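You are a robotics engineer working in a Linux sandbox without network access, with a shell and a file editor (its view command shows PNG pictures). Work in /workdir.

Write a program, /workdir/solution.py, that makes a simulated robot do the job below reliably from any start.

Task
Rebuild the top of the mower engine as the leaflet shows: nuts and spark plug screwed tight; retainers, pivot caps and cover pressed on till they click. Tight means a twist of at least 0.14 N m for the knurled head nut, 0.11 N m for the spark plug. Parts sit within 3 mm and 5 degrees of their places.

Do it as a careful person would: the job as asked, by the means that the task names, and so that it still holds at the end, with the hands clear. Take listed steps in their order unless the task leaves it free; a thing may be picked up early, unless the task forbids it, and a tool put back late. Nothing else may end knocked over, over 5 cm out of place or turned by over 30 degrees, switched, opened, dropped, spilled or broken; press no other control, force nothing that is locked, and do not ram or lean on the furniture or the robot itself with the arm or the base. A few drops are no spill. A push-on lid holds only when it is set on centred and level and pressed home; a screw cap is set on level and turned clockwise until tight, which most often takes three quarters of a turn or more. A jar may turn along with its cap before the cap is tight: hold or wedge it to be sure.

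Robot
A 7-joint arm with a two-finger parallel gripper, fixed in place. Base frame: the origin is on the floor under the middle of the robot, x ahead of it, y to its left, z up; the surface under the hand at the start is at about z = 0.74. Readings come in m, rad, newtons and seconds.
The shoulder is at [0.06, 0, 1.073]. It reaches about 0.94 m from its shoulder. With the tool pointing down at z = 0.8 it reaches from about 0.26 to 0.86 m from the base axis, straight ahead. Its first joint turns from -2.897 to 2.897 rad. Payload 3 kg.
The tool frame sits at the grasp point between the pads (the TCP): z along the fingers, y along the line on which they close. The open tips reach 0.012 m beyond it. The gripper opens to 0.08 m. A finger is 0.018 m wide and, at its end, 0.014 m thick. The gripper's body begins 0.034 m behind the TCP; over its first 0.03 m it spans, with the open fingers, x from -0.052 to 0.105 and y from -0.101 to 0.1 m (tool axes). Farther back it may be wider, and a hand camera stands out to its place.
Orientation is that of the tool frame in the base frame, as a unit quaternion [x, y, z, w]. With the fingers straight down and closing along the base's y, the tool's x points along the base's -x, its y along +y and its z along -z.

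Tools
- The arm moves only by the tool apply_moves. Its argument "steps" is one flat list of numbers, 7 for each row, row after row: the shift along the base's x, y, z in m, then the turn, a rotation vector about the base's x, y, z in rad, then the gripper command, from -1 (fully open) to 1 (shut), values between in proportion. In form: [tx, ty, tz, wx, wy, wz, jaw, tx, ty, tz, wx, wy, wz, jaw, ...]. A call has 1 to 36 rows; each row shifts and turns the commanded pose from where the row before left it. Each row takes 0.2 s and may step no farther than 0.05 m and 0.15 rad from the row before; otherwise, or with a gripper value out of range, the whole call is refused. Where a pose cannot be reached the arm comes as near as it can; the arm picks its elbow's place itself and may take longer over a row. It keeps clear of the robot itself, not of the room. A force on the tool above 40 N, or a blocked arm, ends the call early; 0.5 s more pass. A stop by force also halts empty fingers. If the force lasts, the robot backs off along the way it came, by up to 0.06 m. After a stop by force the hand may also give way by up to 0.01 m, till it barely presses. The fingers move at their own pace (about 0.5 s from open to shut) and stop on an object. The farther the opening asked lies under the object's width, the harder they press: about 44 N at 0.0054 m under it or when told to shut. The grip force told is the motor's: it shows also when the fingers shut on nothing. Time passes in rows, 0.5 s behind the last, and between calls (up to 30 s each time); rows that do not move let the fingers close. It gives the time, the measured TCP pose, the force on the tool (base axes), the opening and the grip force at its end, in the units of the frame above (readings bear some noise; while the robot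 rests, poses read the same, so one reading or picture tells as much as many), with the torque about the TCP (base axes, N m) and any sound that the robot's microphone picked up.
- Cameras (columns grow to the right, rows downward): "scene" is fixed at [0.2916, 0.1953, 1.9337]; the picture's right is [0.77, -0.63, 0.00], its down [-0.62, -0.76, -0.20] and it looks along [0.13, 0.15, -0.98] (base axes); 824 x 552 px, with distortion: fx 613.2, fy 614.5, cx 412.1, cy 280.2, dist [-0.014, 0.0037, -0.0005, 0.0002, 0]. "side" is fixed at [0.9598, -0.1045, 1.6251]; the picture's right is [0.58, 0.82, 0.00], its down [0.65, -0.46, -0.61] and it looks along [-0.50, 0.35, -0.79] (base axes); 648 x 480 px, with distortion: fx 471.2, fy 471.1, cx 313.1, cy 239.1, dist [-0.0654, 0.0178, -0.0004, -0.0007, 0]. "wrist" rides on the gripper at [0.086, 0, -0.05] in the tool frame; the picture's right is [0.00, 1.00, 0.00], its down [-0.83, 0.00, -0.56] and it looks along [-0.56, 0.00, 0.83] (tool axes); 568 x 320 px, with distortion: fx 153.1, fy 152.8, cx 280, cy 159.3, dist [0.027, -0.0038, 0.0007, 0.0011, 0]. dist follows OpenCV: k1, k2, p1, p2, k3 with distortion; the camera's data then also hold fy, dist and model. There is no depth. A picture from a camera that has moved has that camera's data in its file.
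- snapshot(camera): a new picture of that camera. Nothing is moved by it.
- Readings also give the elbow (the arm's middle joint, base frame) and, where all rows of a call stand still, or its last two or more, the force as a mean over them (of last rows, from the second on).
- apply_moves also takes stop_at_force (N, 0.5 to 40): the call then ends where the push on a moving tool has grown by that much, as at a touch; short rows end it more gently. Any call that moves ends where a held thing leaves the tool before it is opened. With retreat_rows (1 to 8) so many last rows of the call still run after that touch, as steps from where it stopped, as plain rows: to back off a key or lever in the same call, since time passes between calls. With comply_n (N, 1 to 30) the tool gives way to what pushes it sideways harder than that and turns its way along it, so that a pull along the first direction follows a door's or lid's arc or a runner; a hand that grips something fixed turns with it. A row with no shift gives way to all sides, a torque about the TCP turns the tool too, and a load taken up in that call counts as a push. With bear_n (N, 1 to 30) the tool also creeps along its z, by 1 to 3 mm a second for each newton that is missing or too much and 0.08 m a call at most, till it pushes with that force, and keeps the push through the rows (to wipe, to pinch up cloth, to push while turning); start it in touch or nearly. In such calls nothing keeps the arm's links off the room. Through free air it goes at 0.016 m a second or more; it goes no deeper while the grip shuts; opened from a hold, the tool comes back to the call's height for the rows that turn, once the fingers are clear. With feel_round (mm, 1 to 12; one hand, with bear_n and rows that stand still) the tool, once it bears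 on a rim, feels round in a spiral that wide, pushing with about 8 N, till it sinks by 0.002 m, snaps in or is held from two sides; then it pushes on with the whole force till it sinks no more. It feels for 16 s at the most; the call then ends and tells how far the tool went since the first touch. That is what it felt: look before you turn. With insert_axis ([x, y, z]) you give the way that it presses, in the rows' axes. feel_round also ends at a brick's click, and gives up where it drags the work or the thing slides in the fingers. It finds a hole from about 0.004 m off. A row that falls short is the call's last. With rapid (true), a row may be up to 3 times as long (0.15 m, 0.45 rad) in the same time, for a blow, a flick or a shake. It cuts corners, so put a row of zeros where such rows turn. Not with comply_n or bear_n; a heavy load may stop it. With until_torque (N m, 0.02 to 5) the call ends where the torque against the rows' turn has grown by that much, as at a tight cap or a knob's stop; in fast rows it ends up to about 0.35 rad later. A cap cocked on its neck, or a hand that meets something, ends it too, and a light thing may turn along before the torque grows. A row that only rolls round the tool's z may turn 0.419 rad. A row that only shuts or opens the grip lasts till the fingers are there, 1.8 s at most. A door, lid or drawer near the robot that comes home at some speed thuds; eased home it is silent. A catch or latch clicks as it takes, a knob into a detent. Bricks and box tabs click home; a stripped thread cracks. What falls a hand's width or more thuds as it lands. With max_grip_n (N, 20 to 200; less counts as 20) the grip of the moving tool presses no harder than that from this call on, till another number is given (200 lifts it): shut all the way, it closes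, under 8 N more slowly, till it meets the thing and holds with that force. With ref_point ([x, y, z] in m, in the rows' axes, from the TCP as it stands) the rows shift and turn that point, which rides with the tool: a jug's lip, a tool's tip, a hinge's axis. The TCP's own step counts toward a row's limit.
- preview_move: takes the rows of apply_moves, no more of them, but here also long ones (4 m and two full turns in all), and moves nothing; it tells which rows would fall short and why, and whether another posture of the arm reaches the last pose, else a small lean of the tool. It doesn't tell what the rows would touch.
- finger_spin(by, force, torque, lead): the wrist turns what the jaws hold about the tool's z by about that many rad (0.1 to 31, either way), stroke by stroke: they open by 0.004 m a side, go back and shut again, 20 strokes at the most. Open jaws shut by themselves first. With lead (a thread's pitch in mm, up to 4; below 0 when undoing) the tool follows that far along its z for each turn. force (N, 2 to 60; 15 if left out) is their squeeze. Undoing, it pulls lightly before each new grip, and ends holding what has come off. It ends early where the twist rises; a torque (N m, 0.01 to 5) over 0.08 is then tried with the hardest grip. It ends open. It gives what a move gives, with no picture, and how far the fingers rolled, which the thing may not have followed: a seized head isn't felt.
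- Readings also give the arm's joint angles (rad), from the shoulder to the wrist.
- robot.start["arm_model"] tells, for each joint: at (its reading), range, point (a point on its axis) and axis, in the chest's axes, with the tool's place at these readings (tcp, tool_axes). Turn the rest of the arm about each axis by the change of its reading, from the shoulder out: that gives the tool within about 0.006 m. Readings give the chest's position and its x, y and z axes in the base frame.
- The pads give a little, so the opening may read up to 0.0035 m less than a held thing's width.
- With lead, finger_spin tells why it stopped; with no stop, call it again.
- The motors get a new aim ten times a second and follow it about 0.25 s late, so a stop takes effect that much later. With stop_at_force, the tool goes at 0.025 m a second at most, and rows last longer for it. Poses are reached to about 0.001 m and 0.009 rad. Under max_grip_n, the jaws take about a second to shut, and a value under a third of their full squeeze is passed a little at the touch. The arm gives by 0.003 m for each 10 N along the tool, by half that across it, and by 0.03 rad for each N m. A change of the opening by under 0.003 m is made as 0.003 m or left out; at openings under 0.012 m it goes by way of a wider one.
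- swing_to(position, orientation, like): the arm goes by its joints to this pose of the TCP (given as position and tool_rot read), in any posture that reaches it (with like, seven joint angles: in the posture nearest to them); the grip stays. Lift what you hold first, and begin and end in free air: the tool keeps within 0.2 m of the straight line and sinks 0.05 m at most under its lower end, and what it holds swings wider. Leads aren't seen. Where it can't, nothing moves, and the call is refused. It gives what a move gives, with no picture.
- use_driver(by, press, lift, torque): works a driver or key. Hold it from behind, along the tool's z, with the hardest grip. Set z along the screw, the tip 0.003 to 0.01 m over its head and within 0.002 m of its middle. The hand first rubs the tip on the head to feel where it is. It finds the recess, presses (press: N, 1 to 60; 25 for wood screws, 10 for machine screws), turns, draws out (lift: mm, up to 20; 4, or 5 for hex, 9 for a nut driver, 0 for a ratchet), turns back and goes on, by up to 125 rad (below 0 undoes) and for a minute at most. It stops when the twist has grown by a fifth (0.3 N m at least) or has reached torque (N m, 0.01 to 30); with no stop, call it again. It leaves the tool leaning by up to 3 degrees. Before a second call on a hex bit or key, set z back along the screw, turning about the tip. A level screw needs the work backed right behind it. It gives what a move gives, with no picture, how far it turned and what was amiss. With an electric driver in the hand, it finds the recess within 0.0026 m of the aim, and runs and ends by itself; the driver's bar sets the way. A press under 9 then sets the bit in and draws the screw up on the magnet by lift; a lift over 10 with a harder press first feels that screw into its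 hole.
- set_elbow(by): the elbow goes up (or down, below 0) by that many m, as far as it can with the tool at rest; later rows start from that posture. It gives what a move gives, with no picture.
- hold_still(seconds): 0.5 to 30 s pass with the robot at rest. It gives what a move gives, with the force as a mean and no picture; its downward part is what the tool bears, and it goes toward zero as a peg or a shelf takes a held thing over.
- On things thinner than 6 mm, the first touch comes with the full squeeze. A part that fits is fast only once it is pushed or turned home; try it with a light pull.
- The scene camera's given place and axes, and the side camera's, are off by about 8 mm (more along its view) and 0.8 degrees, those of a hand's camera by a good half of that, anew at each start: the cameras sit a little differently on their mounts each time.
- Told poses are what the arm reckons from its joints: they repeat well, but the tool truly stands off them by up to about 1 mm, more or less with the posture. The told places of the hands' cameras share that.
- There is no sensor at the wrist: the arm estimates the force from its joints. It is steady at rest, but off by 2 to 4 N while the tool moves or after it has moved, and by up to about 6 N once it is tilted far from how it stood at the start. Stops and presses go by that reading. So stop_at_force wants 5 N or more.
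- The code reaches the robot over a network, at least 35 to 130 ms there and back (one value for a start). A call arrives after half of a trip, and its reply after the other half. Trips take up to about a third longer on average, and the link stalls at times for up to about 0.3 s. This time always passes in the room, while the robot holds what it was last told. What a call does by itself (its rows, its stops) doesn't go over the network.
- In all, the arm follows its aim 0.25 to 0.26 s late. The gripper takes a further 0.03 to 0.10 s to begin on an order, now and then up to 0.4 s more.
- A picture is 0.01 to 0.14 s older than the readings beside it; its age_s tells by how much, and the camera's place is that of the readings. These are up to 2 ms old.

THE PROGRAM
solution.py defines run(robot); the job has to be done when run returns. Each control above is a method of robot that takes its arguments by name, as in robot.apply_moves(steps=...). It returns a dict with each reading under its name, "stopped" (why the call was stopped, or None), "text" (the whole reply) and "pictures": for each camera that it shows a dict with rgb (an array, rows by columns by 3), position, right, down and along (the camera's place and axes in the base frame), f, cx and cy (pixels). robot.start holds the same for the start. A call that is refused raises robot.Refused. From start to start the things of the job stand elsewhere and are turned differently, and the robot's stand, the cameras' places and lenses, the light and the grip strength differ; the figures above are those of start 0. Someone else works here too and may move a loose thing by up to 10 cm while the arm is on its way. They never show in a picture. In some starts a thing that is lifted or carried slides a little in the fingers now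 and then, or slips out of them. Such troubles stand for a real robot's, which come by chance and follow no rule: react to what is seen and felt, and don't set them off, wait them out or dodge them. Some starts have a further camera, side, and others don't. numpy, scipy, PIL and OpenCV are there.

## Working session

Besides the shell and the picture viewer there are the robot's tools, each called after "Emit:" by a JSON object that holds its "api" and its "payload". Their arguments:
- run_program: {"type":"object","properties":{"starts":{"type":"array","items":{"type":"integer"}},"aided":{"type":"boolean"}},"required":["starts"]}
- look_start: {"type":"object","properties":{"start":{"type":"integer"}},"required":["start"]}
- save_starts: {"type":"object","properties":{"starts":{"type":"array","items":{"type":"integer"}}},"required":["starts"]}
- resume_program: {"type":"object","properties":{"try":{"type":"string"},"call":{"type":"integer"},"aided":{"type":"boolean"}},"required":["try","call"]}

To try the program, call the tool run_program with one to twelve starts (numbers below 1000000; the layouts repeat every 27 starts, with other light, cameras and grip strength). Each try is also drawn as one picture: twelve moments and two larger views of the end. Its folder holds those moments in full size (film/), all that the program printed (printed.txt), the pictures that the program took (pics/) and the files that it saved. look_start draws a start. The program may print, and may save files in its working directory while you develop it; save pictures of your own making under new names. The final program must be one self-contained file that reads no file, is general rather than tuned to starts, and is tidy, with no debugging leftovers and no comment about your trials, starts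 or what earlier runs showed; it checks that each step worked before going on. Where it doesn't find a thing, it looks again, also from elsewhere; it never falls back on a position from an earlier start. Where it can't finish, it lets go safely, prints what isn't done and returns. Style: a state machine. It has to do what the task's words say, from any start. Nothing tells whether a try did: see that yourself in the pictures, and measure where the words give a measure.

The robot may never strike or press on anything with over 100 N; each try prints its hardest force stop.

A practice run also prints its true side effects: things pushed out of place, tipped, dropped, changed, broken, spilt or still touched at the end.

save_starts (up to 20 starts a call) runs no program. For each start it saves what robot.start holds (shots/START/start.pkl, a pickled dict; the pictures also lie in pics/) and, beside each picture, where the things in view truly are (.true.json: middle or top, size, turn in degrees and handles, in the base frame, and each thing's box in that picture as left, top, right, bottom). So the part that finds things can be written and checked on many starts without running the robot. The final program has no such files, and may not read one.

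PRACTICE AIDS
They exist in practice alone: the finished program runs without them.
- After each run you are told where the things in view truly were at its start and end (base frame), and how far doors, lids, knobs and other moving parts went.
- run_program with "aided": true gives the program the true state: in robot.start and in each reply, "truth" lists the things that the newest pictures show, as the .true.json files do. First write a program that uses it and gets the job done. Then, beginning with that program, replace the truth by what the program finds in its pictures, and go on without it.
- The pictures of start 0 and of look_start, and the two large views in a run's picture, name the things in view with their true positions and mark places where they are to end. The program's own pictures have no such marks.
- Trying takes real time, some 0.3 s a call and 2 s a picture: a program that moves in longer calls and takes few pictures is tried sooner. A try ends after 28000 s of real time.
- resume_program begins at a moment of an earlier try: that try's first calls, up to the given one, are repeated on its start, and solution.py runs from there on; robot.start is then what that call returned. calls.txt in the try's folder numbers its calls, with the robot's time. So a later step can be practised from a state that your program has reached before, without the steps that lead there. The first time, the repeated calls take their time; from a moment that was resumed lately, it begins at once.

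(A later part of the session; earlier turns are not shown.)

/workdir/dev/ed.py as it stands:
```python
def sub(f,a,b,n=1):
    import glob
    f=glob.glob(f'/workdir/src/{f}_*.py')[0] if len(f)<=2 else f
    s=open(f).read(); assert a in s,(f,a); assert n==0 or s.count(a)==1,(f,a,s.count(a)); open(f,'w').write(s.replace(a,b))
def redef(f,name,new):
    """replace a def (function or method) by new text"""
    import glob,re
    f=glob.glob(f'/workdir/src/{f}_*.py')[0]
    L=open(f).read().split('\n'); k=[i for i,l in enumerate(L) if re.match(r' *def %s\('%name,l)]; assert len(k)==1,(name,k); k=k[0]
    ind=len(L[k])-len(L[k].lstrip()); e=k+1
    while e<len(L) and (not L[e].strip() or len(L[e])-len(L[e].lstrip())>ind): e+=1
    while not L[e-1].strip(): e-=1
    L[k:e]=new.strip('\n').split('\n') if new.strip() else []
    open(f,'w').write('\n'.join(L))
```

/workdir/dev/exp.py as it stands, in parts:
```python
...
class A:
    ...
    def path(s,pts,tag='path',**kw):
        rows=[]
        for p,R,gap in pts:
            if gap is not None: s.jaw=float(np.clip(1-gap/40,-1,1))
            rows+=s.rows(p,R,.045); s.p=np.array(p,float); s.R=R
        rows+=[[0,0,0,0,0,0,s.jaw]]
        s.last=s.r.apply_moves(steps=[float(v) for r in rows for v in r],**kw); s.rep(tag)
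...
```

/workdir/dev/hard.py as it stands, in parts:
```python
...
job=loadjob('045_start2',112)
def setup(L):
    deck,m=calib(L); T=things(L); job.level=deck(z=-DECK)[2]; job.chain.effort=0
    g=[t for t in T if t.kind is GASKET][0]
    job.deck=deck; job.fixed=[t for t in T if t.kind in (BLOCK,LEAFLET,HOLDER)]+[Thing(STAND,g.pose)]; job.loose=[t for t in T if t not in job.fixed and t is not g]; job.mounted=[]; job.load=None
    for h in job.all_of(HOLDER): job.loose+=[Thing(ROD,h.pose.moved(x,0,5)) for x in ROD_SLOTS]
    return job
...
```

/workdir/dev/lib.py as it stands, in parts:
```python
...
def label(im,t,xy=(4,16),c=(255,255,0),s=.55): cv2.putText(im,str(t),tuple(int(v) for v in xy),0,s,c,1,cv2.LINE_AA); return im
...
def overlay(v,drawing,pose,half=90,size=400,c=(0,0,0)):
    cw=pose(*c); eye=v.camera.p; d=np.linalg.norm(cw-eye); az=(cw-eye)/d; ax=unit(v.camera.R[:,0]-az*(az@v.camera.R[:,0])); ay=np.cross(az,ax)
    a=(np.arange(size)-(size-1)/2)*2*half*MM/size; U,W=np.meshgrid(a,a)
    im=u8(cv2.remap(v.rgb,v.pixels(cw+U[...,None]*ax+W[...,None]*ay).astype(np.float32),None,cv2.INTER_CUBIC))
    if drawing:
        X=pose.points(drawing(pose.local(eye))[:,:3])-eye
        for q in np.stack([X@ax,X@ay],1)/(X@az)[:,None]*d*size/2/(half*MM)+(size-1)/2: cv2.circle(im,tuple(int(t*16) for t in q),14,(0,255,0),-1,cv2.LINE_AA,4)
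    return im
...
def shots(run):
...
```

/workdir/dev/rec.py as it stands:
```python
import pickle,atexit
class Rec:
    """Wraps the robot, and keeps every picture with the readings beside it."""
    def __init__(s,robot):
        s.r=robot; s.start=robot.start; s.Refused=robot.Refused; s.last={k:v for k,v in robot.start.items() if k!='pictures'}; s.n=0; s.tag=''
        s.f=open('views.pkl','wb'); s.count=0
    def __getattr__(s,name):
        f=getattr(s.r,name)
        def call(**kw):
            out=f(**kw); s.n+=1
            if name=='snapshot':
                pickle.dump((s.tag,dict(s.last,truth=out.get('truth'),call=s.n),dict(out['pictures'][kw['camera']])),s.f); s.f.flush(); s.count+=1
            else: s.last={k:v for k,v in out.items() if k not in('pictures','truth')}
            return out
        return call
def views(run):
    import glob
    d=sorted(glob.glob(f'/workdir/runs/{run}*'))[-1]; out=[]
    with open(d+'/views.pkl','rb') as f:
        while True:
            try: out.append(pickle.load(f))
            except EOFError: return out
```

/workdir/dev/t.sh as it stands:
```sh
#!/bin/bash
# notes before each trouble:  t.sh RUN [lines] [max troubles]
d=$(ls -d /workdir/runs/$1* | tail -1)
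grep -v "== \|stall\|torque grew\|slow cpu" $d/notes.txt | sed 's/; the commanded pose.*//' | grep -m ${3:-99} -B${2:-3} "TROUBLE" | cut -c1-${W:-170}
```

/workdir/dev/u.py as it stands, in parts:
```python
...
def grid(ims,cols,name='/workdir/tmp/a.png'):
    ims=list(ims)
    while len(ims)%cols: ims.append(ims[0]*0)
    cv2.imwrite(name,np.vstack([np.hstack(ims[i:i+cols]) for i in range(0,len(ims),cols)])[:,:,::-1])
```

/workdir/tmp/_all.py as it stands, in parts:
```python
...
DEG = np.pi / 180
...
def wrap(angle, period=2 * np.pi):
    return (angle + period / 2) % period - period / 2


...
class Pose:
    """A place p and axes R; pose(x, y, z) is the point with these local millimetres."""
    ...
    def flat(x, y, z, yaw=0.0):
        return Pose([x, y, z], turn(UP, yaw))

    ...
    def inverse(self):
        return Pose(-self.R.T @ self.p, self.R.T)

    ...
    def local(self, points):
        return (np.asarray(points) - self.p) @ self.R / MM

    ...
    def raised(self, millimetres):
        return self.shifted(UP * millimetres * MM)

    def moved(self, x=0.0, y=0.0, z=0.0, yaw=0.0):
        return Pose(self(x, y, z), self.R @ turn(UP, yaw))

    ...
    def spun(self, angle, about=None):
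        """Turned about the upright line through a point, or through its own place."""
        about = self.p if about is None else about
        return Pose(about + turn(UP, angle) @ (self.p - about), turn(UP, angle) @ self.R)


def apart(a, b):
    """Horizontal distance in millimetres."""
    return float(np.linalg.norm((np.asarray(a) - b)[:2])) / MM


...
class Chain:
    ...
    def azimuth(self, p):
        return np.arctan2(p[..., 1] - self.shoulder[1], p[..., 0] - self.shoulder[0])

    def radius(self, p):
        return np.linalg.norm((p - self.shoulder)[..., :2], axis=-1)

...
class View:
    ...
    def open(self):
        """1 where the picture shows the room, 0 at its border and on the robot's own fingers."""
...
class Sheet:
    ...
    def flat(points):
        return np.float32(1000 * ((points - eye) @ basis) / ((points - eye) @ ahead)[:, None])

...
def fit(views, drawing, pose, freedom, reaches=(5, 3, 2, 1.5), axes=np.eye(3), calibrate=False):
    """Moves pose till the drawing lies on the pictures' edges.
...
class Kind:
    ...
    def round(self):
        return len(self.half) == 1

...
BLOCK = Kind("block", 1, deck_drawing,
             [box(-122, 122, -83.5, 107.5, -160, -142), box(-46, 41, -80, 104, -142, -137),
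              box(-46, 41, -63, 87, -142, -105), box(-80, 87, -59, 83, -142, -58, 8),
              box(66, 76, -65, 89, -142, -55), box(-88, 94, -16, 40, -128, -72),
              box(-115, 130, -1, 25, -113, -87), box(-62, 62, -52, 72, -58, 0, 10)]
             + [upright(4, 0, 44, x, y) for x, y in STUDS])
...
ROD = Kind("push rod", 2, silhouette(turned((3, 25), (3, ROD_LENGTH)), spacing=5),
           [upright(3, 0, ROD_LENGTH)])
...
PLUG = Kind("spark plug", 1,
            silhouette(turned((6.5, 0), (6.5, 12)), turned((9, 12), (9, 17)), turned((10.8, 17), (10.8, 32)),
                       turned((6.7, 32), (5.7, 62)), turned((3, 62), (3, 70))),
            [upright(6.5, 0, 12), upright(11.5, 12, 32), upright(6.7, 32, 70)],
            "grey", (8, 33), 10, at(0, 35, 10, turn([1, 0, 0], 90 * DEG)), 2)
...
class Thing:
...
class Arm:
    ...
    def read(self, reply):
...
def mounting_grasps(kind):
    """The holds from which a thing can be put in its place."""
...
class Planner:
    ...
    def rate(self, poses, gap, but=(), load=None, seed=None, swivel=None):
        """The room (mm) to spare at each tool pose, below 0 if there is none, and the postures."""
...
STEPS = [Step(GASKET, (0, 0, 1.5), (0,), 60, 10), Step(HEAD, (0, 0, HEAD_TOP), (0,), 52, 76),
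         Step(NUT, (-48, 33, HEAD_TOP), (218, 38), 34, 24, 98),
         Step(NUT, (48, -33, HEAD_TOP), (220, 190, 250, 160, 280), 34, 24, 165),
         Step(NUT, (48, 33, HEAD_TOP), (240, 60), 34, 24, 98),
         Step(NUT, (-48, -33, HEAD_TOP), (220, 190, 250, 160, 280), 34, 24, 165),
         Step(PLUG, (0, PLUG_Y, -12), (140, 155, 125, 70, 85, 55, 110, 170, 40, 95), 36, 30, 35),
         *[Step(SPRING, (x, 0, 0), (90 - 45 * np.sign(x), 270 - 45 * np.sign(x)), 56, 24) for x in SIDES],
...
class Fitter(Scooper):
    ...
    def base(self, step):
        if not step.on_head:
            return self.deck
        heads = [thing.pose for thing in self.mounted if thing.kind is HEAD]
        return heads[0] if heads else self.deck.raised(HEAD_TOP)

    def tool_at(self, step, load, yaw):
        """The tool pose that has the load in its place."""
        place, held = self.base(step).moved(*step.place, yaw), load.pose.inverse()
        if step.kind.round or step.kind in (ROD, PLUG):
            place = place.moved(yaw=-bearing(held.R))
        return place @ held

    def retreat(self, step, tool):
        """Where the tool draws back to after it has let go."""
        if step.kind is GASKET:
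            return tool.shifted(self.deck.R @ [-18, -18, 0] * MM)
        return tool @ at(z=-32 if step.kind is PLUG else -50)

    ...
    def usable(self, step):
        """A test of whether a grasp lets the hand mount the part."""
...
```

```bash
cd /workdir && cat src/k_job.py; cat dev/lib.py dev/hard.py dev/devkit.py
```

```text
# ------------------------------------------------------------------------------------------------
# The job
# ------------------------------------------------------------------------------------------------

class State(Enum):
    LOCATE = auto()     # find the block and calibrate the camera
    SURVEY = auto()     # find the loose parts
    PREPARE = auto()    # move parts that are in the way now or would be out of reach later
    FETCH = auto()      # take the part for the next step
    MOUNT = auto()      # put it in its place
    FASTEN = auto()     # screw it tight
    CHECK = auto()      # look whether it sits as it should
    RECOVER = auto()    # get clear after a step that did not work
    FINISH = auto()     # let go, get clear and tell what is not done
    DONE = auto()


class Job(Fitter):
    detours = 0  # DEVONLY
    PATIENCE = 9        # troubles that are borne within one step

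    def __init__(self, robot):
        super().__init__(robot)
        self.steps = list(STEPS)
        self.troubles = self.detours = 0
        self.state = State.LOCATE

    def run(self):
        while self.state is not State.DONE:
            checkpoint(self)
            try:
                self.state = getattr(self, "on_" + self.state.name.lower())()
            except (Trouble, ValueError, LookupError) as trouble:
                print(f"Trouble: {trouble}.")
                note("TROUBLE", trouble, "" if isinstance(trouble, Trouble) else __import__("traceback").format_exc()[-900:])
                self.troubles += 1
                self.state = State.RECOVER if self.troubles <= self.PATIENCE else State.FINISH

    def on_locate(self):
        self.locate_block()
        return State.SURVEY

    def on_survey(self):
        self.survey()
        return State.PREPARE

    def on_prepare(self):
        if self.steps[0].kind is GASKET:
            self.make_room_for_gasket()
        elif self.steps[0].kind is HEAD:
            self.return_stand()
            self.kept_free = []
            self.clear_corners()
        return State.FETCH

    def on_fetch(self):
        step = self.steps[0]
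        parts = [thing for thing in self.loose if thing.kind.proper is step.kind]
        if not parts:
            raise Trouble(f"no {step.kind.name} is in sight")
        if step.kind is GASKET:
            self.take_gasket(parts[0])
            return State.MOUNT
        for part in parts:
            if part.kind is step.kind and self.pick(part, mounting_grasps(step.kind), self.usable(step)):
                return State.MOUNT
        self.detours += 1
        if self.detours > self.PATIENCE:
            raise Trouble(f"there is no way to take the {step.kind.name} to its place")
        if not (parts[0].kind.righted and self.tip_up(parts[0])):
            self.relocate(parts[0])
        return State.FETCH

    def on_mount(self):
        self.mount(self.steps[0])
        return State.FASTEN

    def on_fasten(self):
        self.fasten(self.steps[0])
        return State.CHECK

    def on_check(self):
        step = self.steps[0]
        if not self.inspect(step):
            self.mounted.pop()
            self.fast = False
            raise Trouble(f"the {step.kind.name} is not in its place")
        if not self.fast:
            return State.FASTEN
        self.steps.pop(0)
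        self.troubles, self.detours, self.fast = 0, 0, False
        return State.PREPARE if self.steps else State.FINISH

    def on_recover(self):
        step, self.care = self.steps[0], 6.0
        lost = self.get_clear()
        if self.deck is None:
            return State.LOCATE
        if lost and apart(lost.pose.p, self.base(step)(*step.place)) < 10:
            self.mounted.append(Thing(lost.kind, Pose(self.base(step)(*step.place), lost.pose.level().R)))
        elif lost:
            lost.pose = Pose.flat(*lost.patch.p[:2], self.level, lost.patch.yaw) @ lost.kind.rest
            self.loose.append(lost)
            self.search(lost)
        elif self.load:
            again = self.load.kind is step.kind and self.troubles % 3 and self.usable(step)(self.grasp)
            if again or self.load.kind is GASKET:
                return State.MOUNT
            self.set_aside()
        if len(self.mounted) + len(self.steps) > len(STEPS):
            return State.CHECK
        return State.PREPARE if self.knows_all and self.troubles % 3 else State.SURVEY

    def on_finish(self):
        arm = self.arm
        with suppress(Trouble):
            if self.steps and self.get_clear() is None and self.load:
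                self.put_down(lambda there: True)
        with suppress(Trouble):
            if self.load:
                arm.touch(arm.aim.raised((self.level - arm.aim.p[2]) / MM), 6, 0)
                self.let_go(arm.gap + 12)
            self.rise()
        print("Not done: " + ", ".join(step.kind.name for step in self.steps) + "."
              if self.steps else "The engine's top is rebuilt.")
        return State.DONE

    def make_room_for_gasket(self):
        """Clears what would be in the way of the scoop, and brings the stand within reach."""
        (gasket,), (stand,) = self.all_of(GASKET), self.all_of(STAND)
        self.slants = [slant for slant in SLANTS if self.plan_mount(STEPS[0], scooped(slant), 1.5)]
        way, hold, slant = self.plan_scoop(stand)
        self.kept_free = self.scoop_room(stand, way, hold, slant)
        for thing in [thing for thing in self.loose if thing is not gasket and self.in_the_way(thing.solids)]:
            self.relocate(thing)
        if way:
            if not self.measure_gasket(gasket, stand):
                raise Trouble("the gasket has been moved")
            way[0] = stand.pose
            self.stand_moves.append((way, hold))
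            self.slide_stand(way, hold)
            gasket.pose = stand.pose.moved(y=20)

    def clear_corners(self):
        """Moves the parts that could not be reached any more once the head is on."""
        ahead = [Thing(HEAD, self.deck.raised(HEAD_TOP)), Thing(PLUG, self.deck.moved(0, PLUG_Y, HEAD_TOP - 12))]
        planner = Planner(self.chain, self.level, self.fixed + ahead)
        for thing in [thing for thing in self.loose if thing.kind not in (HEAD, ROD)]:
            if not self.plan_pick(thing, plain_grasps(thing.kind), planner=planner):
                self.relocate(thing)

    def relocate(self, thing, waiting=()):
        """Moves a thing to a place from which it can be mounted, and first what is in its way."""
        note("relocate", thing.kind.name, at=self.deck.local(thing.pose.p))
        if not self.pick(thing, plain_grasps(thing.kind)):
            self.search(thing)
            for self.care in (6.0, 2.5):
                if self.pick_cornered(thing, waiting):
                    break
            else:
                raise Trouble(f"the {thing.kind.name} cannot be reached")
        self.rise()
        self.care = 6.0
        self.set_aside()

    def pick_cornered(self, thing, waiting):
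        """Picks a thing up by any hold, after moving the loose things that keep the hand from it."""
        choice = plain_grasps(thing.kind)
        if self.pick(thing, choice + self.planner.makeshift_grasps(thing)):
            return True
        others = [other for other in self.loose if other.kind is not ROD and other not in (thing, *waiting)]
        planner = Planner(self.chain, self.level, [one for one in self.things if one not in others], self.care)
        choice += planner.makeshift_grasps(thing)
        plan = self.plan_pick(thing, choice, planner=planner)
        if plan is None:
            return False
        grasp, spot = plan
        kept_free, care = self.kept_free, self.care
        self.kept_free = kept_free + self.sweep(between(spot.pose, thing.pose @ grasp.tool, 12, 0.1), grasp.opening)
        for other in [other for other in others if self.in_the_way(other.solids)]:
            self.relocate(other, (thing, *waiting))
        self.kept_free, self.care = kept_free, care
        return self.pick(thing, choice)

    def set_aside(self):
        """Puts the load down at a place from which it can be mounted."""
        kind = self.load.kind
        step = next(step for step in self.steps if step.kind is kind.proper)
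        holds = tipping_grasps(kind) if kind.righted else list(filter(self.usable(step), mounting_grasps(kind)))
        self.put_down(lambda there: not holds or self.plan_pick(there, holds))


def run(robot):
    Job(robot).run()
import glob,os,sys,pickle
sys.path.insert(0,'/workdir/dev')
_src=''.join(open(f).read() for f in sorted(glob.glob('/workdir/src/*.py')))
open('/workdir/tmp/_all.py','w').write(_src)
exec(compile(_src,'/workdir/tmp/_all.py','exec'))
from u import load,truth,grid
def handof(r): return Pose(r['position'],Rotation.from_quat(r['tool_rot']).as_matrix())
def u8(a): return np.clip(a,0,255).astype(np.uint8)
def label(im,t,xy=(4,16),c=(255,255,0),s=.55): cv2.putText(im,str(t),tuple(int(v) for v in xy),0,s,c,1,cv2.LINE_AA); return im
from rec import views as rawviews
def getviews(run,tag=None,mount=None):
    return [View(p,mount,handof(r),r['finger_gap']*1000) for t,r,p in rawviews(run) if tag is None or t==tag]
def overlay(v,drawing,pose,half=90,size=400,c=(0,0,0)):
    cw=pose(*c); eye=v.camera.p; d=np.linalg.norm(cw-eye); az=(cw-eye)/d; ax=unit(v.camera.R[:,0]-az*(az@v.camera.R[:,0])); ay=np.cross(az,ax)
    a=(np.arange(size)-(size-1)/2)*2*half*MM/size; U,W=np.meshgrid(a,a)
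    im=u8(cv2.remap(v.rgb,v.pixels(cw+U[...,None]*ax+W[...,None]*ay).astype(np.float32),None,cv2.INTER_CUBIC))
    if drawing:
        X=pose.points(drawing(pose.local(eye))[:,:3])-eye
        for q in np.stack([X@ax,X@ay],1)/(X@az)[:,None]*d*size/2/(half*MM)+(size-1)/2: cv2.circle(im,tuple(int(t*16) for t in q),14,(0,255,0),-1,cv2.LINE_AA,4)
    return im
SURVEY={}
for _d in sorted(glob.glob('/workdir/runs/03[789]_*')+glob.glob('/workdir/runs/040_*')):
    _s=int(_d.split('start')[1])
    if _s not in (30,40,41): SURVEY[_s%27]=os.path.basename(_d)
def alltruth(L):
    T={}
    for s in (L,L+27):
        if os.path.exists(f'/workdir/shots/{s}'):
            for t in truth(s): T[(t['name'],tuple(np.round(t['centre'],2)))]=t
    return list(T.values())
def calib(L):
    p,R,m=pickle.load(open('/workdir/tmp/cal.pkl','rb'))[L]; return Pose(p,R),m
def survey(L,tags=('survey','over')):
    deck,m=calib(L); return deck,[v for t in tags for v in getviews(SURVEY[L],t,m)]
def plane(deck,x0,x1,y0,y1,z,step):
    X,Y=np.meshgrid(np.arange(x0,x1,step),np.arange(y1,y0,-step)); return deck.points(np.stack([X,Y,X*0+z],-1))
def things(L):
    K={k.name:k for k in (BLOCK,LEAFLET,HOLDER)+LOOSE}
    return [Thing(K[n],Pose(p,R)) for n,p,R in pickle.load(open(f'/workdir/tmp/things{L}.pkl','rb'))]
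import devkit
devkit.G=globals(); note=devkit.note; checkpoint=lambda job:None
KINDS={k.name:k for k in list(globals().values()) if isinstance(k,Kind) and not k.righted}
def rundir(run): return sorted(glob.glob(f'/workdir/runs/{run}*'))[-1]
def loadjob(run,call):
    f=sorted(glob.glob(rundir(run)+'/ck/%04d_*'%call))[0]; return pickle.load(open(f,'rb'))
def shots(run):
    out=[]
    for t,r,p in rawviews(run):
        c=r['ctx']; v=View(p,c and c['mount'],handof(r),r['finger_gap']*1000); v.tag=t; v.call=r['call']; v.truth=r['truth']
        v.step=v.load=None
        if c:
            v.deck=c['deck'] and Pose(*c['deck']); v.load=c['load'] and Thing(KINDS[c['load'][0]],Pose(*c['load'][1:])); v.step=STEPS[-c['step']] if c['step'] else None
            v.things=[Thing(KINDS[n],Pose(a,b)) for n,a,b,m in c['things']]; v.mounted=[t for t,e in zip(v.things,c['things']) if e[3]]
        out.append(v)
    return out
def full(v,drawing=None,pose=None,k=2.5):
    im=cv2.resize(u8(v.rgb),None,fx=k,fy=k,interpolation=cv2.INTER_CUBIC)
    if drawing:
        for q in v.pixels(pose.points(drawing(pose.local(v.camera.p))[:,:3])): cv2.circle(im,tuple(int(t*16) for t in (q+.5)*k-.5),20,(0,255,0),-1,cv2.LINE_AA,4)
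    return im
import sys,time; sys.path.insert(0,'/workdir/dev')
from lib import *
job=loadjob('045_start2',112)
def setup(L):
    deck,m=calib(L); T=things(L); job.level=deck(z=-DECK)[2]; job.chain.effort=0
    g=[t for t in T if t.kind is GASKET][0]
    job.deck=deck; job.fixed=[t for t in T if t.kind in (BLOCK,LEAFLET,HOLDER)]+[Thing(STAND,g.pose)]; job.loose=[t for t in T if t not in job.fixed and t is not g]; job.mounted=[]; job.load=None
    for h in job.all_of(HOLDER): job.loose+=[Thing(ROD,h.pose.moved(x,0,5)) for x in ROD_SLOTS]
    return job
if __name__=='__main__':
  for L in map(int,sys.argv[1:]):
    setup(L); deck=job.deck
    ahead=[Thing(HEAD,deck.raised(HEAD_TOP)),Thing(PLUG,deck.moved(0,PLUG_Y,HEAD_TOP-12))]
    rods=job.all_of(ROD)
    for t in job.loose:
        if t.kind is ROD: continue
        job.chain.effort=0; t0=time.time()
        def ok(things,choice,care=6.0):
            job.chain.effort=0
            try: return int(bool(job.plan_pick(t,choice,planner=Planner(job.chain,job.level,things,care))))
            except Trouble: return 'E'
        if t.kind is not HEAD and ok(job.fixed+ahead+rods,plain_grasps(t.kind))==1: continue
        if t.kind is HEAD and ok(job.fixed+rods,plain_grasps(t.kind))==1: continue
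        mk=makeshift_grasps(t.kind)
        print(L,t.kind.name,deck.local(t.patch.p)[:2].round(),'yaw %.0f'%(wrap(t.patch.yaw-deck.yaw)/DEG),'r %.2f'%job.chain.radius(t.pose.p),'az %.0f'%(wrap(job.chain.azimuth(t.pose.p)-deck.yaw)/DEG),'plain/no head',ok(job.fixed+rods,plain_grasps(t.kind)),'mk6',ok(job.fixed+rods,mk),'mk2.5',ok(job.fixed+rods,mk,2.5),'norods+head',ok(job.fixed+ahead,plain_grasps(t.kind)),ok(job.fixed+ahead,mk,2.5),'%.0fs'%(time.time()-t0),flush=True)
import signal,pickle,os,glob,io,time,traceback,numpy as np,enum,sys
G=None; R=None; LOG=None
def fmt(v):
    if isinstance(v,(bool,np.bool_)): return str(int(v))
    if isinstance(v,np.ndarray): return '('+','.join(fmt(x) for x in v.ravel())+')'
    if isinstance(v,(float,np.floating)): return ('%.2f'%v if abs(v)<2 else '%.1f'%v)
    return str(v)
def note(*a,**k):
    line=' '.join([str(x) for x in a]+[f'{n}={fmt(v)}' for n,v in k.items()])
    if LOG: LOG.write(f'[{R.n} v{R.count-1} t{R.last["time"]:.0f}] '+line+'\n'); LOG.flush()
    else: print(line)
def lookup(name): return G[name]
def member(cls,name): return G[cls][name]
def stepn(k): return G['STEPS'][k]
def robot(): return R
def kindn(name,tilt=0): return next(v for v in list(G.values())+list(G["FALLEN"]) if isinstance(v,G["Kind"]) and v.name==name and (round(v.rest.tilt,1) if v.righted else 0)==tilt)
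def none(): return None
class P(pickle.Pickler):
    def reducer_override(s,o):
        if isinstance(o,type) and G.get(o.__name__) is o: return lookup,(o.__name__,)
        if isinstance(o,enum.Enum): return member,(type(o).__name__,o.name)
        if isinstance(o,G["Kind"]): return kindn,(o.name,round(o.rest.tilt,1) if o.righted else 0)
        if isinstance(o,G['Step']): return stepn,(G['STEPS'].index(o),)
        if isinstance(o,Rec): return robot,()
        if isinstance(o,G['View']): return none,()
        if isinstance(o,G['Sheet']):
            import copy; d={k:v for k,v in o.__dict__.items() if k in('middle','step','size')}
            return sheet,(d,)
        if isinstance(o,G['Table']): return table,({k:(np.float16(v) if k=='inland' else v) for k,v in o.__dict__.items()},)
        return NotImplemented
def sheet(d):
    s=object.__new__(G['Sheet']); s.__dict__.update(d); s.points=s.point(*np.indices((s.size,s.size))); return s
def table(d):
    s=object.__new__(G['Table']); s.__dict__.update(d); s.inland=np.float64(s.inland); return s
def key(r): return '%.1f_%.4f_%.4f'%(r['time'],r['position'][0],r['position'][2])
def checkpoint(job):
    if R is None: return
    os.makedirs('ck',exist_ok=True)
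    with open('ck/%04d_%s.pkl'%(R.n,job.state.name),'wb') as f: P(f).dump(job)
    note('==',job.state.name,job.steps[0].kind.name if job.steps else '',cpu=time.process_time()-R.cpu0,wall=time.time()-R.t0)
class Rec:
    def __init__(s,robot):
        s.r=robot; s.start=robot.start; s.Refused=robot.Refused; s.last={k:v for k,v in robot.start.items() if k!='pictures'}; s.n=0
        s.f=open('views.pkl','wb'); s.count=0; s.c=open('trace.txt','w'); s.t0=time.time(); s.cpu0=time.process_time(); s.job=None; s.cpu1=s.cpu0
    def __getattr__(s,name):
        f=getattr(s.r,name)
        def call(**kw):
            cpu=time.process_time()-s.cpu1
            if cpu>6: note('slow',cpu=cpu,effort=s.job and s.job.chain.effort)
            signal.setitimer(signal.ITIMER_VIRTUAL,200)
            out=f(**kw); s.n+=1; s.cpu1=time.process_time()
            if name=='snapshot':
                j=s.job; fr=sys._getframe(); tag=[]
                while fr: tag.append(fr.f_code.co_name); fr=fr.f_back
                ctx=j and dict(mount=j.arm.mount,deck=j.deck and (j.deck.p,j.deck.R),load=j.load and (j.load.kind.name,j.load.pose.p,j.load.pose.R),step=len(j.steps),
                    things=[(t.kind.name,t.pose.p,t.pose.R,t in j.mounted) for t in j.things])
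                pickle.dump((' '.join(tag[2:6]),dict(s.last,truth=out.get('truth'),call=s.n,ctx=ctx),dict(out['pictures'][kw['camera']])),s.f); s.f.flush(); s.count+=1
            else:
                s.last={k:v for k,v in out.items() if k not in('pictures','truth')}
                x={k:v for k,v in s.last.items() if k not in KNOWN and v is not None}
                s.c.write(f"{s.n} {name} n{len(kw.get('steps',[]))//7} {({k:v for k,v in kw.items() if k not in('steps','position','orientation','like')}) or ''} t{out['time']} p{out['position']} F{out['ft_force']} T{out['wrist_torque']} g{out['finger_gap']} {out['grip_force']} q{out['joint angles']} {x or ''}\n"); s.c.flush()
                odd={k:v for k,v in x.items() if not(k.startswith('stopped') and ('as much as' in str(v) or 'as much as' in k))}
                odd.pop('the tool went since the first touch',None)
                if odd: note('!!',str(odd)[:260])
            return out
        return call
KNOWN=('text','time','position','tool_rot','ft_force','wrist_torque','finger_gap','grip_force','joint angles','elbow','chest position','chest axes','mean force','stops so far',"joints allow a turn about the tool's z of")
def run(robot):
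    global R,LOG
    R=Rec(robot); LOG=open('notes.txt','w')
    if robot.start['time']>0:
        path=open('/workdir/tmp/resume.txt').read().strip()
        job=pickle.load(open(path,'rb')); R.n=int(os.path.basename(path)[:4]); job.arm.robot=R
        if abs(np.array(robot.start['position'])-job.arm.pose.p).max()>.002: print('RESUME MISMATCH',robot.start['position'],job.arm.pose.p); return
    else: job=G['Job'](R)
    R.job=job; job.chain.effort=0
    if os.path.exists('/workdir/tmp/hook.py'): G['job']=job; exec(open('/workdir/tmp/hook.py').read(),G)
    job.run()
```

```bash
cd /workdir && cat > tmp/pm.py <<'E'
import sys; sys.path.insert(0,'/workdir/dev')
from hard import *
def stage(k):
    job.mounted=[]
    for s in STEPS[:k]:
        job.mounted.append(Thing(s.kind,job.base(s).moved(*s.place)))
for L in map(int,sys.argv[1:]):
    setup(L); job.loose=[t for t in job.loose if t.kind is ROD]; out=[]
    for k,s in enumerate(STEPS):
        if k==0: continue
        stage(k); job.chain.effort=0
        G=mounting_grasps(s.kind); u=job.usable(s); t0=time.time()
        if s.kind.round or s.kind is ROD: G=G[:1]
        try: r=''.join(str(int(bool(u(g)))) for g in G)
        except Trouble: r='E'
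        if '0' in r or 'E' in r: out.append(f'{k}:{s.kind.name}:{r}')
    print(L,job.deck.p[:2].round(3),'yaw %.0f'%(job.deck.yaw/DEG),'r %.2f'%job.chain.radius(job.deck.p),'az %.0f'%(wrap(job.chain.azimuth(job.deck.p)-job.deck.yaw)/DEG),out,flush=True)
E
(python tmp/pm.py $(seq 0 13) > tmp/pm1.txt 2>&1 &) ; python tmp/pm.py $(seq 14 26) > tmp/pm2.txt 2>&1; sleep 8; cat tmp/pm1.txt tmp/pm2.txt; dev/t.sh 054_start8 12 1
```

```text
0 [0.487 0.414] yaw -45 r 0.59 az 89 []
1 [0.537 0.2  ] yaw -90 r 0.52 az 113 []
2 [0.686 0.   ] yaw -90 r 0.63 az 90 []
3 [0.45 0.45] yaw -45 r 0.60 az 94 []
4 [0.379 0.379] yaw -45 r 0.50 az 95 []
5 [ 0.687 -0.1  ] yaw -90 r 0.63 az 81 []
6 [0.414 0.345] yaw -45 r 0.49 az 89 []
7 [0.308 0.45 ] yaw -45 r 0.51 az 106 []
8 [0.437 0.4  ] yaw -90 r 0.55 az 137 ['6:spark plug:000']
9 [ 0.486 -0.05 ] yaw -90 r 0.43 az 83 []
10 [ 0.437 -0.301] yaw -90 r 0.48 az 52 ['1:head:10']
11 [0.556 0.415] yaw -45 r 0.65 az 85 []
12 [ 0.686 -0.051] yaw -90 r 0.63 az 86 []
13 [0.38 0.52] yaw -45 r 0.61 az 103 []
14 [0.449 0.451] yaw -45 r 0.60 az 94 []
15 [0.38 0.38] yaw -45 r 0.50 az 95 []
16 [0.381 0.451] yaw -45 r 0.55 az 99 []
17 [0.451 0.449] yaw -45 r 0.60 az 94 []
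18 [ 0.636 -0.101] yaw -90 r 0.58 az 80 []
19 [ 0.379 -0.38 ] yaw -135 r 0.50 az 85 []
20 [0.451 0.309] yaw -45 r 0.50 az 83 []
21 [0.486 0.343] yaw -45 r 0.55 az 84 []
22 [0.309 0.45 ] yaw -45 r 0.51 az 106 []
23 [0.38 0.45] yaw -45 r 0.55 az 100 []
24 [0.381 0.451] yaw -45 r 0.55 az 99 []
25 [0.436 0.3  ] yaw -90 r 0.48 az 129 []
26 [0.486 0.415] yaw -45 r 0.59 az 89 []
[775 v53 t1316] relocate spark plug at=(147.9,252.0,-150.0)
[777 v54 t1318] sight spark plug match=0.76 seen=1.00 share=0.59 moved=0.93
[783 v54 t1326] grip spark plug gap=10.4 force=41.0 miss=(0.01,0.00,0.00) cost=10.0
[791 v54 t1340] relocate spark plug at=(147.9,252.0,-150.0)
[793 v55 t1342] sight spark plug match=0.76 seen=1.00 share=0.58 moved=1.39
[798 v55 t1349] grip spark plug gap=10.4 force=40.9 miss=(-0.24,-0.00,0.20) cost=10.0
[805 v55 t1362] relocate spark plug at=(147.9,252.0,-150.0)
[807 v56 t1364] sight spark plug match=0.70 seen=1.00 share=0.58 moved=1.48
[812 v56 t1371] grip spark plug gap=10.4 force=40.6 miss=(-0.39,-0.00,0.00) cost=10.0
[819 v56 t1384] relocate spark plug at=(147.9,252.0,-150.0)
[821 v57 t1385] sight spark plug match=0.76 seen=1.00 share=0.60 moved=0.23
[829 v57 t1396] grip spark plug gap=10.4 force=41.0 miss=(-0.55,-0.00,0.40) cost=10.0
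[836 v57 t1409] TROUBLE there is no way to take the spark plug to its place 
```

```bash
cd /workdir && cat > tmp/pm3.py <<'E'
import sys; sys.path.insert(0,'/workdir/dev')
from hard import *
def stage(k):
    job.mounted=[]
    for s in STEPS[:k]:
        job.mounted.append(Thing(s.kind,job.base(s).moved(*s.place)))
L=int(sys.argv[1]); setup(L); job.loose=[t for t in job.loose if t.kind is ROD]; stage(6); step=STEPS[6]
print([(t.kind.name,job.deck.local(t.pose.p).round()) for t in job.fixed])
pl=job.planner; axis=job.base(step)(*step.place)
for g in mounting_grasps(PLUG)[:2]:
    load=Thing(PLUG,g.held.inverse())
    for yaw in range(0,200,10):
        job.chain.effort=0
        top=job.tool_at(step,load,yaw*DEG).raised(step.lift); row=[]
        for sw in pl.SWIVELS:
            sp,q=pl.rate([top],13,(),load,swivel=sw)
            down=top.raised(-step.lift+4)
            path=[down.spun(-share*step.sweep*DEG,axis) for share in np.linspace(0,1,5)]; path.append(job.retreat(step,path[-1]))
            sp2,_=pl.rate(path,step.opening,seed=q[0])
            row.append('%5.1f/%5.1f'%(sp[0],sp2.min()))
        print(yaw,row,q[0].round(2))
E
python tmp/pm3.py 8
```

```text
[('block', array([0., 0., 0.])), ('leaflet', array([-339.,  230., -160.])), ('rod holder', array([ 272.,   58., -160.])), ("gasket's stand", array([-255.,   52., -145.]))]
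0 ['-99.0/-99.0', ' 15.8/ -9.9', '-99.0/-99.0', '-99.0/ -9.9', '-99.0/-99.0'] [ 1.91  1.   -1.23  1.54  0.16  1.84 -3.45]
10 ['-99.0/-99.0', '-99.0/-99.0', '-99.0/-99.0', '-99.0/ -3.6', '-99.0/-99.0'] [ 2.03  0.98 -1.27  1.67  0.1   1.68 -3.45]
20 ['-99.0/-99.0', '-99.0/-99.0', '-99.0/-99.0', '-99.0/-99.0', '-99.0/-99.0'] [ 2.15  0.97 -1.32  1.8   0.07  1.52  1.88]
30 ['-99.0/-99.0', '-99.0/-99.0', '-99.0/-99.0', '-99.0/-99.0', '-99.0/-99.0'] [ 2.26  0.96 -1.37  1.93  0.03  1.35  1.86]
40 ['-99.0/-99.0', '-99.0/-99.0', '-99.0/-99.0', '-99.0/-99.0', '-99.0/-99.0'] [ 2.36  0.94 -1.42  2.05 -0.    1.17  1.78]
50 ['-99.0/-99.0', '-99.0/-99.0', '-99.0/-99.0', '-99.0/-99.0', '-99.0/-99.0'] [ 2.46  0.93 -1.47  2.18 -0.03  0.98  1.7 ]
60 ['-99.0/-99.0', '-99.0/-99.0', '-99.0/-99.0', '-99.0/-99.0', '-99.0/-99.0'] [ 2.54  0.93 -1.52  2.3  -0.05  0.78  1.61]
70 ['-99.0/-99.0', '-99.0/-99.0', '-99.0/-99.0', '-99.0/-99.0', '-99.0/  4.3'] [ 2.61  0.93 -1.56  2.41 -0.05  0.58  1.51]
80 ['-99.0/-99.0', '-99.0/-99.0', '-99.0/-99.0', '-99.0/-99.0', '-99.0/  6.5'] [ 2.65  0.93 -1.59  2.51 -0.01  0.37  1.37]
90 ['-99.0/-99.0', '-99.0/-99.0', '-99.0/-99.0', '-99.0/-99.0', '-99.0/ 10.5'] [ 2.66  0.93 -1.58  2.6   0.17  0.16  1.11]
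100 ['-99.0/-99.0', '-99.0/-99.0', '-99.0/-99.0', '-99.0/-99.0', '-99.0/ 10.4'] [ 2.63  0.94 -1.44  2.57  1.01  0.02  0.28]
110 ['-99.0/-99.0', '-99.0/-99.0', '-99.0/-99.0', '-99.0/-99.0', '-99.0/-99.0'] [ 2.49  0.95 -1.78  2.56 -1.16 -0.39  1.88]
120 ['-99.0/-99.0', '-99.0/-99.0', '-99.0/-99.0', '-99.0/-99.0', '-99.0/ 10.3'] [ 2.62  0.93 -1.51  2.45  2.21  0.22 -1.17]
130 ['-99.0/-99.0', '-99.0/-99.0', '-99.0/-99.0', '-99.0/-99.0', '-99.0/-99.0'] [ 2.65  0.93 -1.6   2.51  2.29  0.41 -1.4 ]
140 ['-99.0/-99.0', '-99.0/-99.0', '-99.0/-99.0', '-99.0/-99.0', '-99.0/  5.1'] [ 2.65  0.93 -1.67  2.56  2.29  0.62 -1.55]
150 [' 16.4/-99.0', '-99.0/-99.0', '-99.0/-99.0', '-99.0/-99.0', '-99.0/  3.8'] [ 2.62  0.94 -1.72  2.6   2.24  0.84 -1.67]
160 [' 16.1/-99.0', '-99.0/-99.0', '-99.0/-99.0', '-99.0/  2.6', '-99.0/  2.6'] [ 2.55  0.95 -1.76  2.61  2.17  1.06 -1.77]
170 [' 15.9/-99.0', '-99.0/-99.0', '-99.0/-99.0', '-99.0/-99.0', '-99.0/  2.7'] [ 2.45  0.95 -1.77  2.59  2.09  1.27 -1.88]
180 [' 15.8/-99.0', '-99.0/-99.0', '-99.0/-99.0', '-99.0/  2.8', '-99.0/  2.8'] [ 2.34  0.95 -1.76  2.55  2.    1.47 -1.99]
190 [' 15.9/  2.7', '-99.0/-99.0', '-99.0/-99.0', '-99.0/-99.0', '-99.0/  2.7'] [ 2.22  0.95 -1.74  2.48  1.91  1.64 -2.1 ]
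0 ['-99.0/-99.0', ' 15.8/ -5.9', '-99.0/-99.0', '-99.0/ -5.9', '-99.0/-99.0'] [ 1.97  0.97 -1.29  1.62  0.24  1.75 -3.45]
10 ['-99.0/-99.0', '-99.0/-99.0', '-99.0/-99.0', '-99.0/ -3.5', '-99.0/-99.0'] [ 2.07  0.95 -1.33  1.73  0.19  1.61 -3.45]
20 ['-99.0/-99.0', '-99.0/-99.0', '-99.0/-99.0', '-99.0/-99.0', '-99.0/-99.0'] [ 2.18  0.95 -1.38  1.84  0.17  1.47  1.88]
30 ['-99.0/-99.0', '-99.0/-99.0', '-99.0/-99.0', '-99.0/-99.0', '-99.0/-99.0'] [ 2.28  0.94 -1.42  1.96  0.14  1.31  1.8 ]
40 ['-99.0/-99.0', '-99.0/-99.0', '-99.0/-99.0', '-99.0/-99.0', '-99.0/-99.0'] [ 2.38  0.93 -1.46  2.07  0.12  1.14  1.69]
50 ['-99.0/-99.0', '-99.0/-99.0', '-99.0/-99.0', '-99.0/-99.0', '-99.0/-99.0'] [ 2.46  0.93 -1.51  2.19  0.11  0.97  1.58]
60 ['-99.0/-99.0', '-99.0/-99.0', '-99.0/-99.0', '-99.0/-99.0', '-99.0/-99.0'] [ 2.54  0.93 -1.55  2.3   0.13  0.79  1.46]
70 ['-99.0/-99.0', '-99.0/-99.0', '-99.0/-99.0', '-99.0/-99.0', '-99.0/  3.9'] [ 2.6   0.93 -1.58  2.4   0.17  0.61  1.31]
80 ['-99.0/-99.0', '-99.0/-99.0', '-99.0/-99.0', '-99.0/-99.0', '-99.0/  6.7'] [ 2.64  0.93 -1.59  2.49  0.29  0.43  1.1 ]
90 ['-99.0/-99.0', '-99.0/-99.0', '-99.0/-99.0', '-99.0/-99.0', '-99.0/  9.9'] [ 2.66  0.93 -1.57  2.55  0.54  0.27  0.76]
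100 ['-99.0/-99.0', '-99.0/-99.0', '-99.0/-99.0', '-99.0/-99.0', '-99.0/  9.9'] [ 2.65  0.93 -1.51  2.55  1.03  0.19  0.22]
110 ['-99.0/-99.0', '-99.0/-99.0', '-99.0/-99.0', '-99.0/-99.0', '-99.0/  9.9'] [ 2.64  0.93 -1.5   2.51  1.53  0.21 -0.39]
120 ['-99.0/-99.0', '-99.0/-99.0', '-99.0/-99.0', '-99.0/-99.0', '-99.0/ 10.0'] [ 2.64  0.93 -1.55  2.5   1.85  0.31 -0.84]
130 ['-99.0/-99.0', '-99.0/-99.0', '-99.0/-99.0', '-99.0/-99.0', '-99.0/  8.7'] [ 2.65  0.93 -1.62  2.52  1.99  0.46 -1.14]
140 [' 16.1/-99.0', '-99.0/-99.0', '-99.0/-99.0', '-99.0/-99.0', '-99.0/  5.0'] [ 2.64  0.94 -1.68  2.55  2.04  0.64 -1.35]
150 [' 16.4/-99.0', '-99.0/-99.0', '-99.0/-99.0', '-99.0/  3.5', '-99.0/  3.5'] [ 2.61  0.95 -1.73  2.57  2.04  0.83 -1.52]
160 [' 16.1/-99.0', '-99.0/-99.0', '-99.0/  2.4', '-99.0/  2.4', '-99.0/  2.4'] [ 2.54  0.95 -1.77  2.57  2.    1.03 -1.66]
170 [' 15.9/-99.0', '-99.0/-99.0', '-99.0/  2.4', '-99.0/  2.4', '-99.0/  2.4'] [ 2.46  0.96 -1.78  2.55  1.95  1.22 -1.79]
180 [' 15.8/  2.4', '-99.0/-99.0', '-99.0/-99.0', '-99.0/  2.4', '-99.0/  2.4'] [ 2.36  0.96 -1.78  2.51  1.88  1.4  -1.92]
190 [' 15.9/  2.4', '-99.0/  2.4', '-99.0/-99.0', '-99.0/  2.4', '-99.0/  2.4'] [ 2.25  0.95 -1.76  2.45  1.8   1.56 -2.05]
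```

```bash
cd /workdir && python - <<'E'
import sys; sys.path.insert(0,'/workdir/dev')
from ed import *
sub('j',"(140, 155, 125, 70, 85, 55, 110, 170, 40, 95), 36, 30, 35)","(140, 155, 125, 70, 85, 55, 110, 170, 40, 95, 185, 200, 25, 10, 215, -5), 36, 30, 35)")
E
cat > tmp/pm4.py <<'E'
import sys; sys.path.insert(0,'/workdir/dev')
from hard import *
def stage(k):
    job.mounted=[]
    for s in STEPS[:k]:
        job.mounted.append(Thing(s.kind,job.base(s).moved(*s.place)))
setup(8); z=job.deck.p[2]; job.loose=[]
print(job.chain.low,job.chain.high)
for r in map(float,sys.argv[1:]):
  for az in (40,55,70,90,110,125,140):
    a=0.6; job.deck=Pose.flat(job.chain.shoulder[0]+r*np.cos(a),r*np.sin(a),z,a-az*DEG); job.fixed=[Thing(BLOCK,job.deck)]; out=[]
    for k,s in enumerate(STEPS):
        if k==0 or k in (8,10,12,14,16): continue
        stage(k); job.chain.effort=0
        G=mounting_grasps(s.kind); u=job.usable(s); t0=time.time()
        if s.kind.round or s.kind is ROD: G=G[:1]
        try: res=''.join(str(int(bool(u(g)))) for g in G)
        except Trouble: res='E'
        if '0' in res or 'E' in res: out.append(f'{k}:{s.kind.name}:{res}')
    print(r,az,out,flush=True)
E
(python tmp/pm4.py 0.40 0.45 0.50 > tmp/pm1.txt 2>&1 &) ; python tmp/pm4.py 0.55 0.62 0.70 > tmp/pm2.txt 2>&1; sleep 15; cat tmp/pm1.txt tmp/pm2.txt; python tmp/pm.py 8
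```

```text
[-2.86234 -1.72788 -2.86234  0.10472 -2.86234 -0.57596 -3.64774] [2.86234 1.72788 2.86234 3.03687 2.86234 3.12414 2.07694]
0.4 40 []
0.4 55 []
0.4 70 []
0.4 90 []
0.4 110 ['6:spark plug:010']
0.4 125 ['6:spark plug:000']
0.4 140 ['6:spark plug:000']
0.45 40 ['1:head:10']
0.45 55 ['1:head:10']
0.45 70 ['1:head:10']
0.45 90 []
0.45 110 []
0.45 125 []
0.45 140 ['6:spark plug:110']
0.5 40 ['1:head:10']
0.5 55 ['1:head:10']
0.5 70 ['1:head:10']
0.5 90 []
0.5 110 []
0.5 125 []
0.5 140 ['6:spark plug:010']
[-2.86234 -1.72788 -2.86234  0.10472 -2.86234 -0.57596 -3.64774] [2.86234 1.72788 2.86234 3.03687 2.86234 3.12414 2.07694]
0.55 40 ['1:head:10']
0.55 55 ['1:head:10']
0.55 70 ['1:head:10']
0.55 90 []
0.55 110 []
0.55 125 []
0.55 140 ['6:spark plug:010']
0.62 40 ['1:head:10']
0.62 55 []
0.62 70 []
0.62 90 []
0.62 110 []
0.62 125 []
0.62 140 ['6:spark plug:110']
0.7 40 ['1:head:10']
0.7 55 ['1:head:10']
0.7 70 []
0.7 90 []
0.7 110 []
0.7 125 []
0.7 140 []
8 [0.437 0.4  ] yaw -90 r 0.55 az 137 []
```

```bash
cd /workdir && grep -h "sight push rod" runs/05[1-4]*/notes.txt | awk '{print $7}' | sort | uniq -c | tr '\n' ' '; cat > tmp/rs.py <<'E'
import sys; sys.path.insert(0,'/workdir/dev')
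from lib import *
import glob
out=[]
for d in sorted(glob.glob('/workdir/runs/05[1-4]*')):
    run=os.path.basename(d)
    if 'sight push rod' not in open(d+'/notes.txt').read(): continue
    for i,v in enumerate(shots(run)):
        if v.step and v.step.kind is ROD and 'view_near sight' in v.tag:
            rods=[t for t in v.things if t.kind is ROD and t not in v.mounted]
            if not rods: continue
            rod=min(rods,key=lambda t:apart(t.pose.p,v.hand.p))
            if apart(rod.pose.p,v.hand.p)>60: continue
            out.append((run,i,v.rgb.astype(np.uint8),{k:getattr(v,k) for k in ('focal','centre','lens','mount','gap','widest','height','width')},(v.told.p,v.told.R),(v.hand.p,v.hand.R),(rod.pose.p,rod.pose.R),[t for t in (v.truth or []) if 'rod' in t['name']]))
pickle.dump(out,open('/workdir/tmp/rods.pkl','wb')); print(len(out))
E
python tmp/rs.py
```

```text
      1 match=0.22       2 match=0.24       1 match=0.26       1 match=0.27       1 match=0.28       2 match=0.29       1 match=0.30       1 match=0.31       1 match=0.32       1 match=0.34       2 match=0.35       1 match=0.39       2 match=0.41       1 match=0.42       1 match=0.76       1 match=0.84       1 match=0.86       2 match=0.87       1 match=0.88       1 match=0.92       1 match=0.95       9 match=0.96       1 match=0.97       5 match=1.00 41
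```

```bash
cd /workdir && cat > tmp/rs2.py <<'E'
import sys; sys.path.insert(0,'/workdir/dev')
from lib import *
D=pickle.load(open('/workdir/tmp/rods.pkl','rb'))
def mk(e):
    v=object.__new__(View); v.rgb=np.float32(e[2]); v.__dict__.update(e[3]); v.told=Pose(*e[4]); v.hand=Pose(*e[5]); v.cache={}
    return v,Pose(*e[6])
if __name__=='__main__':
    ims=[]
    for e in D:
        v,p=mk(e)
        f=fit([v],ROD.drawing,p,(0.002,0.002,0,0.04,0.04,0),(8,6,4,3,2,1.5))
        print(e[0],e[1],round(f.match,2),[(np.round(p.local(np.array(t['centre'])),1),t.get('tilt')) for t in e[7] if 'holder' not in t['name']])
        if len(ims)<12 and (f.match<0.5 or len(ims)%3==0): ims.append(label(overlay(v,ROD.drawing,f.pose,60,330,(0,0,85)),f'{e[0]} {e[1]} {f.match:.2f}'))
    grid(ims,4); print(D[0][7])
E
python tmp/rs2.py
```

```text
051_start0 60 0.92 [(array([ 1. , -0.7, 62.8]), 2), (array([53.7, -2.5, 62.8]), 2)]
051_start0 64 0.96 [(array([-311.5, -131.7,  157.8]), 2), (array([-1.3, -2.5, 62.8]), 3)]
051_start1 59 0.96 [(array([ 2.5, -1.4, 62.5]), 2), (array([54.8, -2.7, 62.5]), 2)]
051_start1 62 1.0 [(array([-298.6,  -19.9,  157.5]), 0), (array([ 0.7, -3.9, 62.5]), 2)]
051_start1 63 0.88 [(array([-297.5,  -10.1,  157.8]), 0), (array([ 1.8,  5.9, 62.8]), 2)]
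051_start2 65 0.24 [(array([ 1.7, -2.4, 63. ]), 2), (array([54.6, -4.3, 63. ]), 2)]
051_start2 67 0.32 [(array([ 1.7, -2.4, 63. ]), 2), (array([54.6, -4.3, 63. ]), 2)]
051_start2 69 0.22 [(array([ 1.7, -2.4, 63. ]), 2), (array([54.6, -4.3, 63. ]), 2)]
051_start2 78 0.26 [(array([ 1.7, -1. , 63. ]), 2), (array([54.6, -2.9, 63. ]), 2)]
051_start2 80 0.41 [(array([ 1.7, -1. , 63. ]), 2), (array([54.6, -2.9, 63. ]), 2)]
051_start2 82 0.35 [(array([ 1.7, -1. , 63. ]), 2), (array([54.6, -2.9, 63. ]), 2)]
051_start2 91 0.97 [(array([ 1.9, -0.9, 63. ]), 2), (array([54.8, -2.5, 63. ]), 2)]
051_start7 57 0.96 [(array([ 2.5, -1.6, 63. ]), 2), (array([54.9, -3.1, 63. ]), 2)]
051_start7 61 1.0 [(array([-338.8,  -29.9,  158. ]), 0), (array([-0.1, -3.1, 63. ]), 2)]
054_start10 59 1.0 [(array([ 1.2, -0.6, 63.6]), 2), (array([53.2, -1.7, 63.6]), 2)]
054_start10 60 0.96 [(array([-2.6,  5.6, 63.7]), 2), (array([49.5,  4.4, 63.7]), 2)]
054_start10 63 0.76 [(array([-305. ,    4.5,  158.6]), 0), (array([-1.8, -1.7, 63.6]), 3)]
054_start13 93 0.96 [(array([ 2.8, -0.4, 62.7]), 2), (array([54.6, -1.7, 62.7]), 2)]
054_start13 96 0.96 [(array([-321.7,  -34.4,  157.7]), 0), (array([ 1. , -1.6, 62.7]), 2)]
054_start14 66 0.95 [(array([ 1.6, -1.2, 63.1]), 2), (array([53.7, -2.3, 63.1]), 2)]
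054_start14 69 0.86 [(array([-362. ,  -13.3,  158.1]), 0), (array([-2.7, -2.5, 63.1]), 3)]
054_start14 70 0.87 [(array([-357.8,   -5.9,  158.4]), 0), (array([ 1.5,  5. , 63.4]), 3)]
054_start2 70 0.31 [(array([ 2.2, -2.1, 62.7]), 2), (array([55.1, -3.3, 62.7]), 2)]
054_start2 72 0.39 [(array([ 2.2, -2.1, 62.7]), 2), (array([55.1, -3.3, 62.7]), 2)]
054_start2 74 0.41 [(array([ 2.2, -2.1, 62.7]), 2), (array([55.1, -3.3, 62.7]), 2)]
054_start2 83 0.28 [(array([ 3. , -1.3, 62.7]), 2), (array([55.9, -2.9, 62.7]), 2)]
054_start2 85 0.34 [(array([ 3. , -1.3, 62.7]), 2), (array([55.9, -2.9, 62.7]), 2)]
054_start2 87 0.35 [(array([ 3. , -1.3, 62.7]), 2), (array([55.9, -2.9, 62.7]), 2)]
054_start2 96 0.3 [(array([ 2.7, -1.3, 62.7]), 2), (array([55.7, -2.5, 62.7]), 2)]
054_start2 98 0.24 [(array([ 2.7, -1.3, 62.7]), 2), (array([55.7, -2.5, 62.7]), 2)]
054_start2 100 0.42 [(array([ 2.7, -1.3, 62.7]), 2), (array([55.7, -2.5, 62.7]), 2)]
054_start2 109 0.27 [(array([ 2.8, -1.3, 62.7]), 2), (array([55.7, -2.4, 62.7]), 2)]
054_start3 62 0.29 [(array([ 2.3, -0. , 63.1]), 2), (array([54.6, -2. , 63.1]), 2)]
054_start3 64 0.29 [(array([ 2.3, -0. , 63.1]), 2), (array([54.6, -2. , 63.1]), 2)]
054_start3 66 1.0 [(array([ 2.3, -0. , 63.1]), 2), (array([54.6, -2. , 63.1]), 2)]
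054_start3 69 0.84 [(array([-292.2,  -15.7,  158.1]), 0), (array([-1.8, -2.1, 63.1]), 4)]
054_start5 69 0.96 [(array([ 1.2, -0.4, 62.6]), 2), (array([53.5, -1.8, 62.6]), 2)]
054_start5 72 0.96 [(array([-351.5,   -6.1,  157.6]), 0), (array([-1.5, -1.8, 62.6]), 3)]
054_start9 58 1.0 [(array([ 0.8, -1.1, 62.8]), 2), (array([53.8, -2.6, 62.8]), 2)]
054_start9 61 0.87 [(array([-343.2,    1.9,  157.8]), 0), (array([-1.2, -2.6, 62.8]), 3)]
054_start9 62 0.96 [(array([-340.3,    8.3,  158. ]), 0), (array([ 1.7,  3.9, 63. ]), 3)]
[{'name': 'push rod', 'centre': [0.792, 0.309, 0.808], 'size': [0.006, 0.006, 0.126], 'yaw': -55.0, 'tilt': 2, 'foot_top_z': [0.745, 0.871]}, {'name': 'push rod', 'centre': [0.821, 0.265, 0.808], 'size': [0.006, 0.006, 0.126], 'yaw': -55.0, 'tilt': 2, 'foot_top_z': [0.745, 0.871]}]
```

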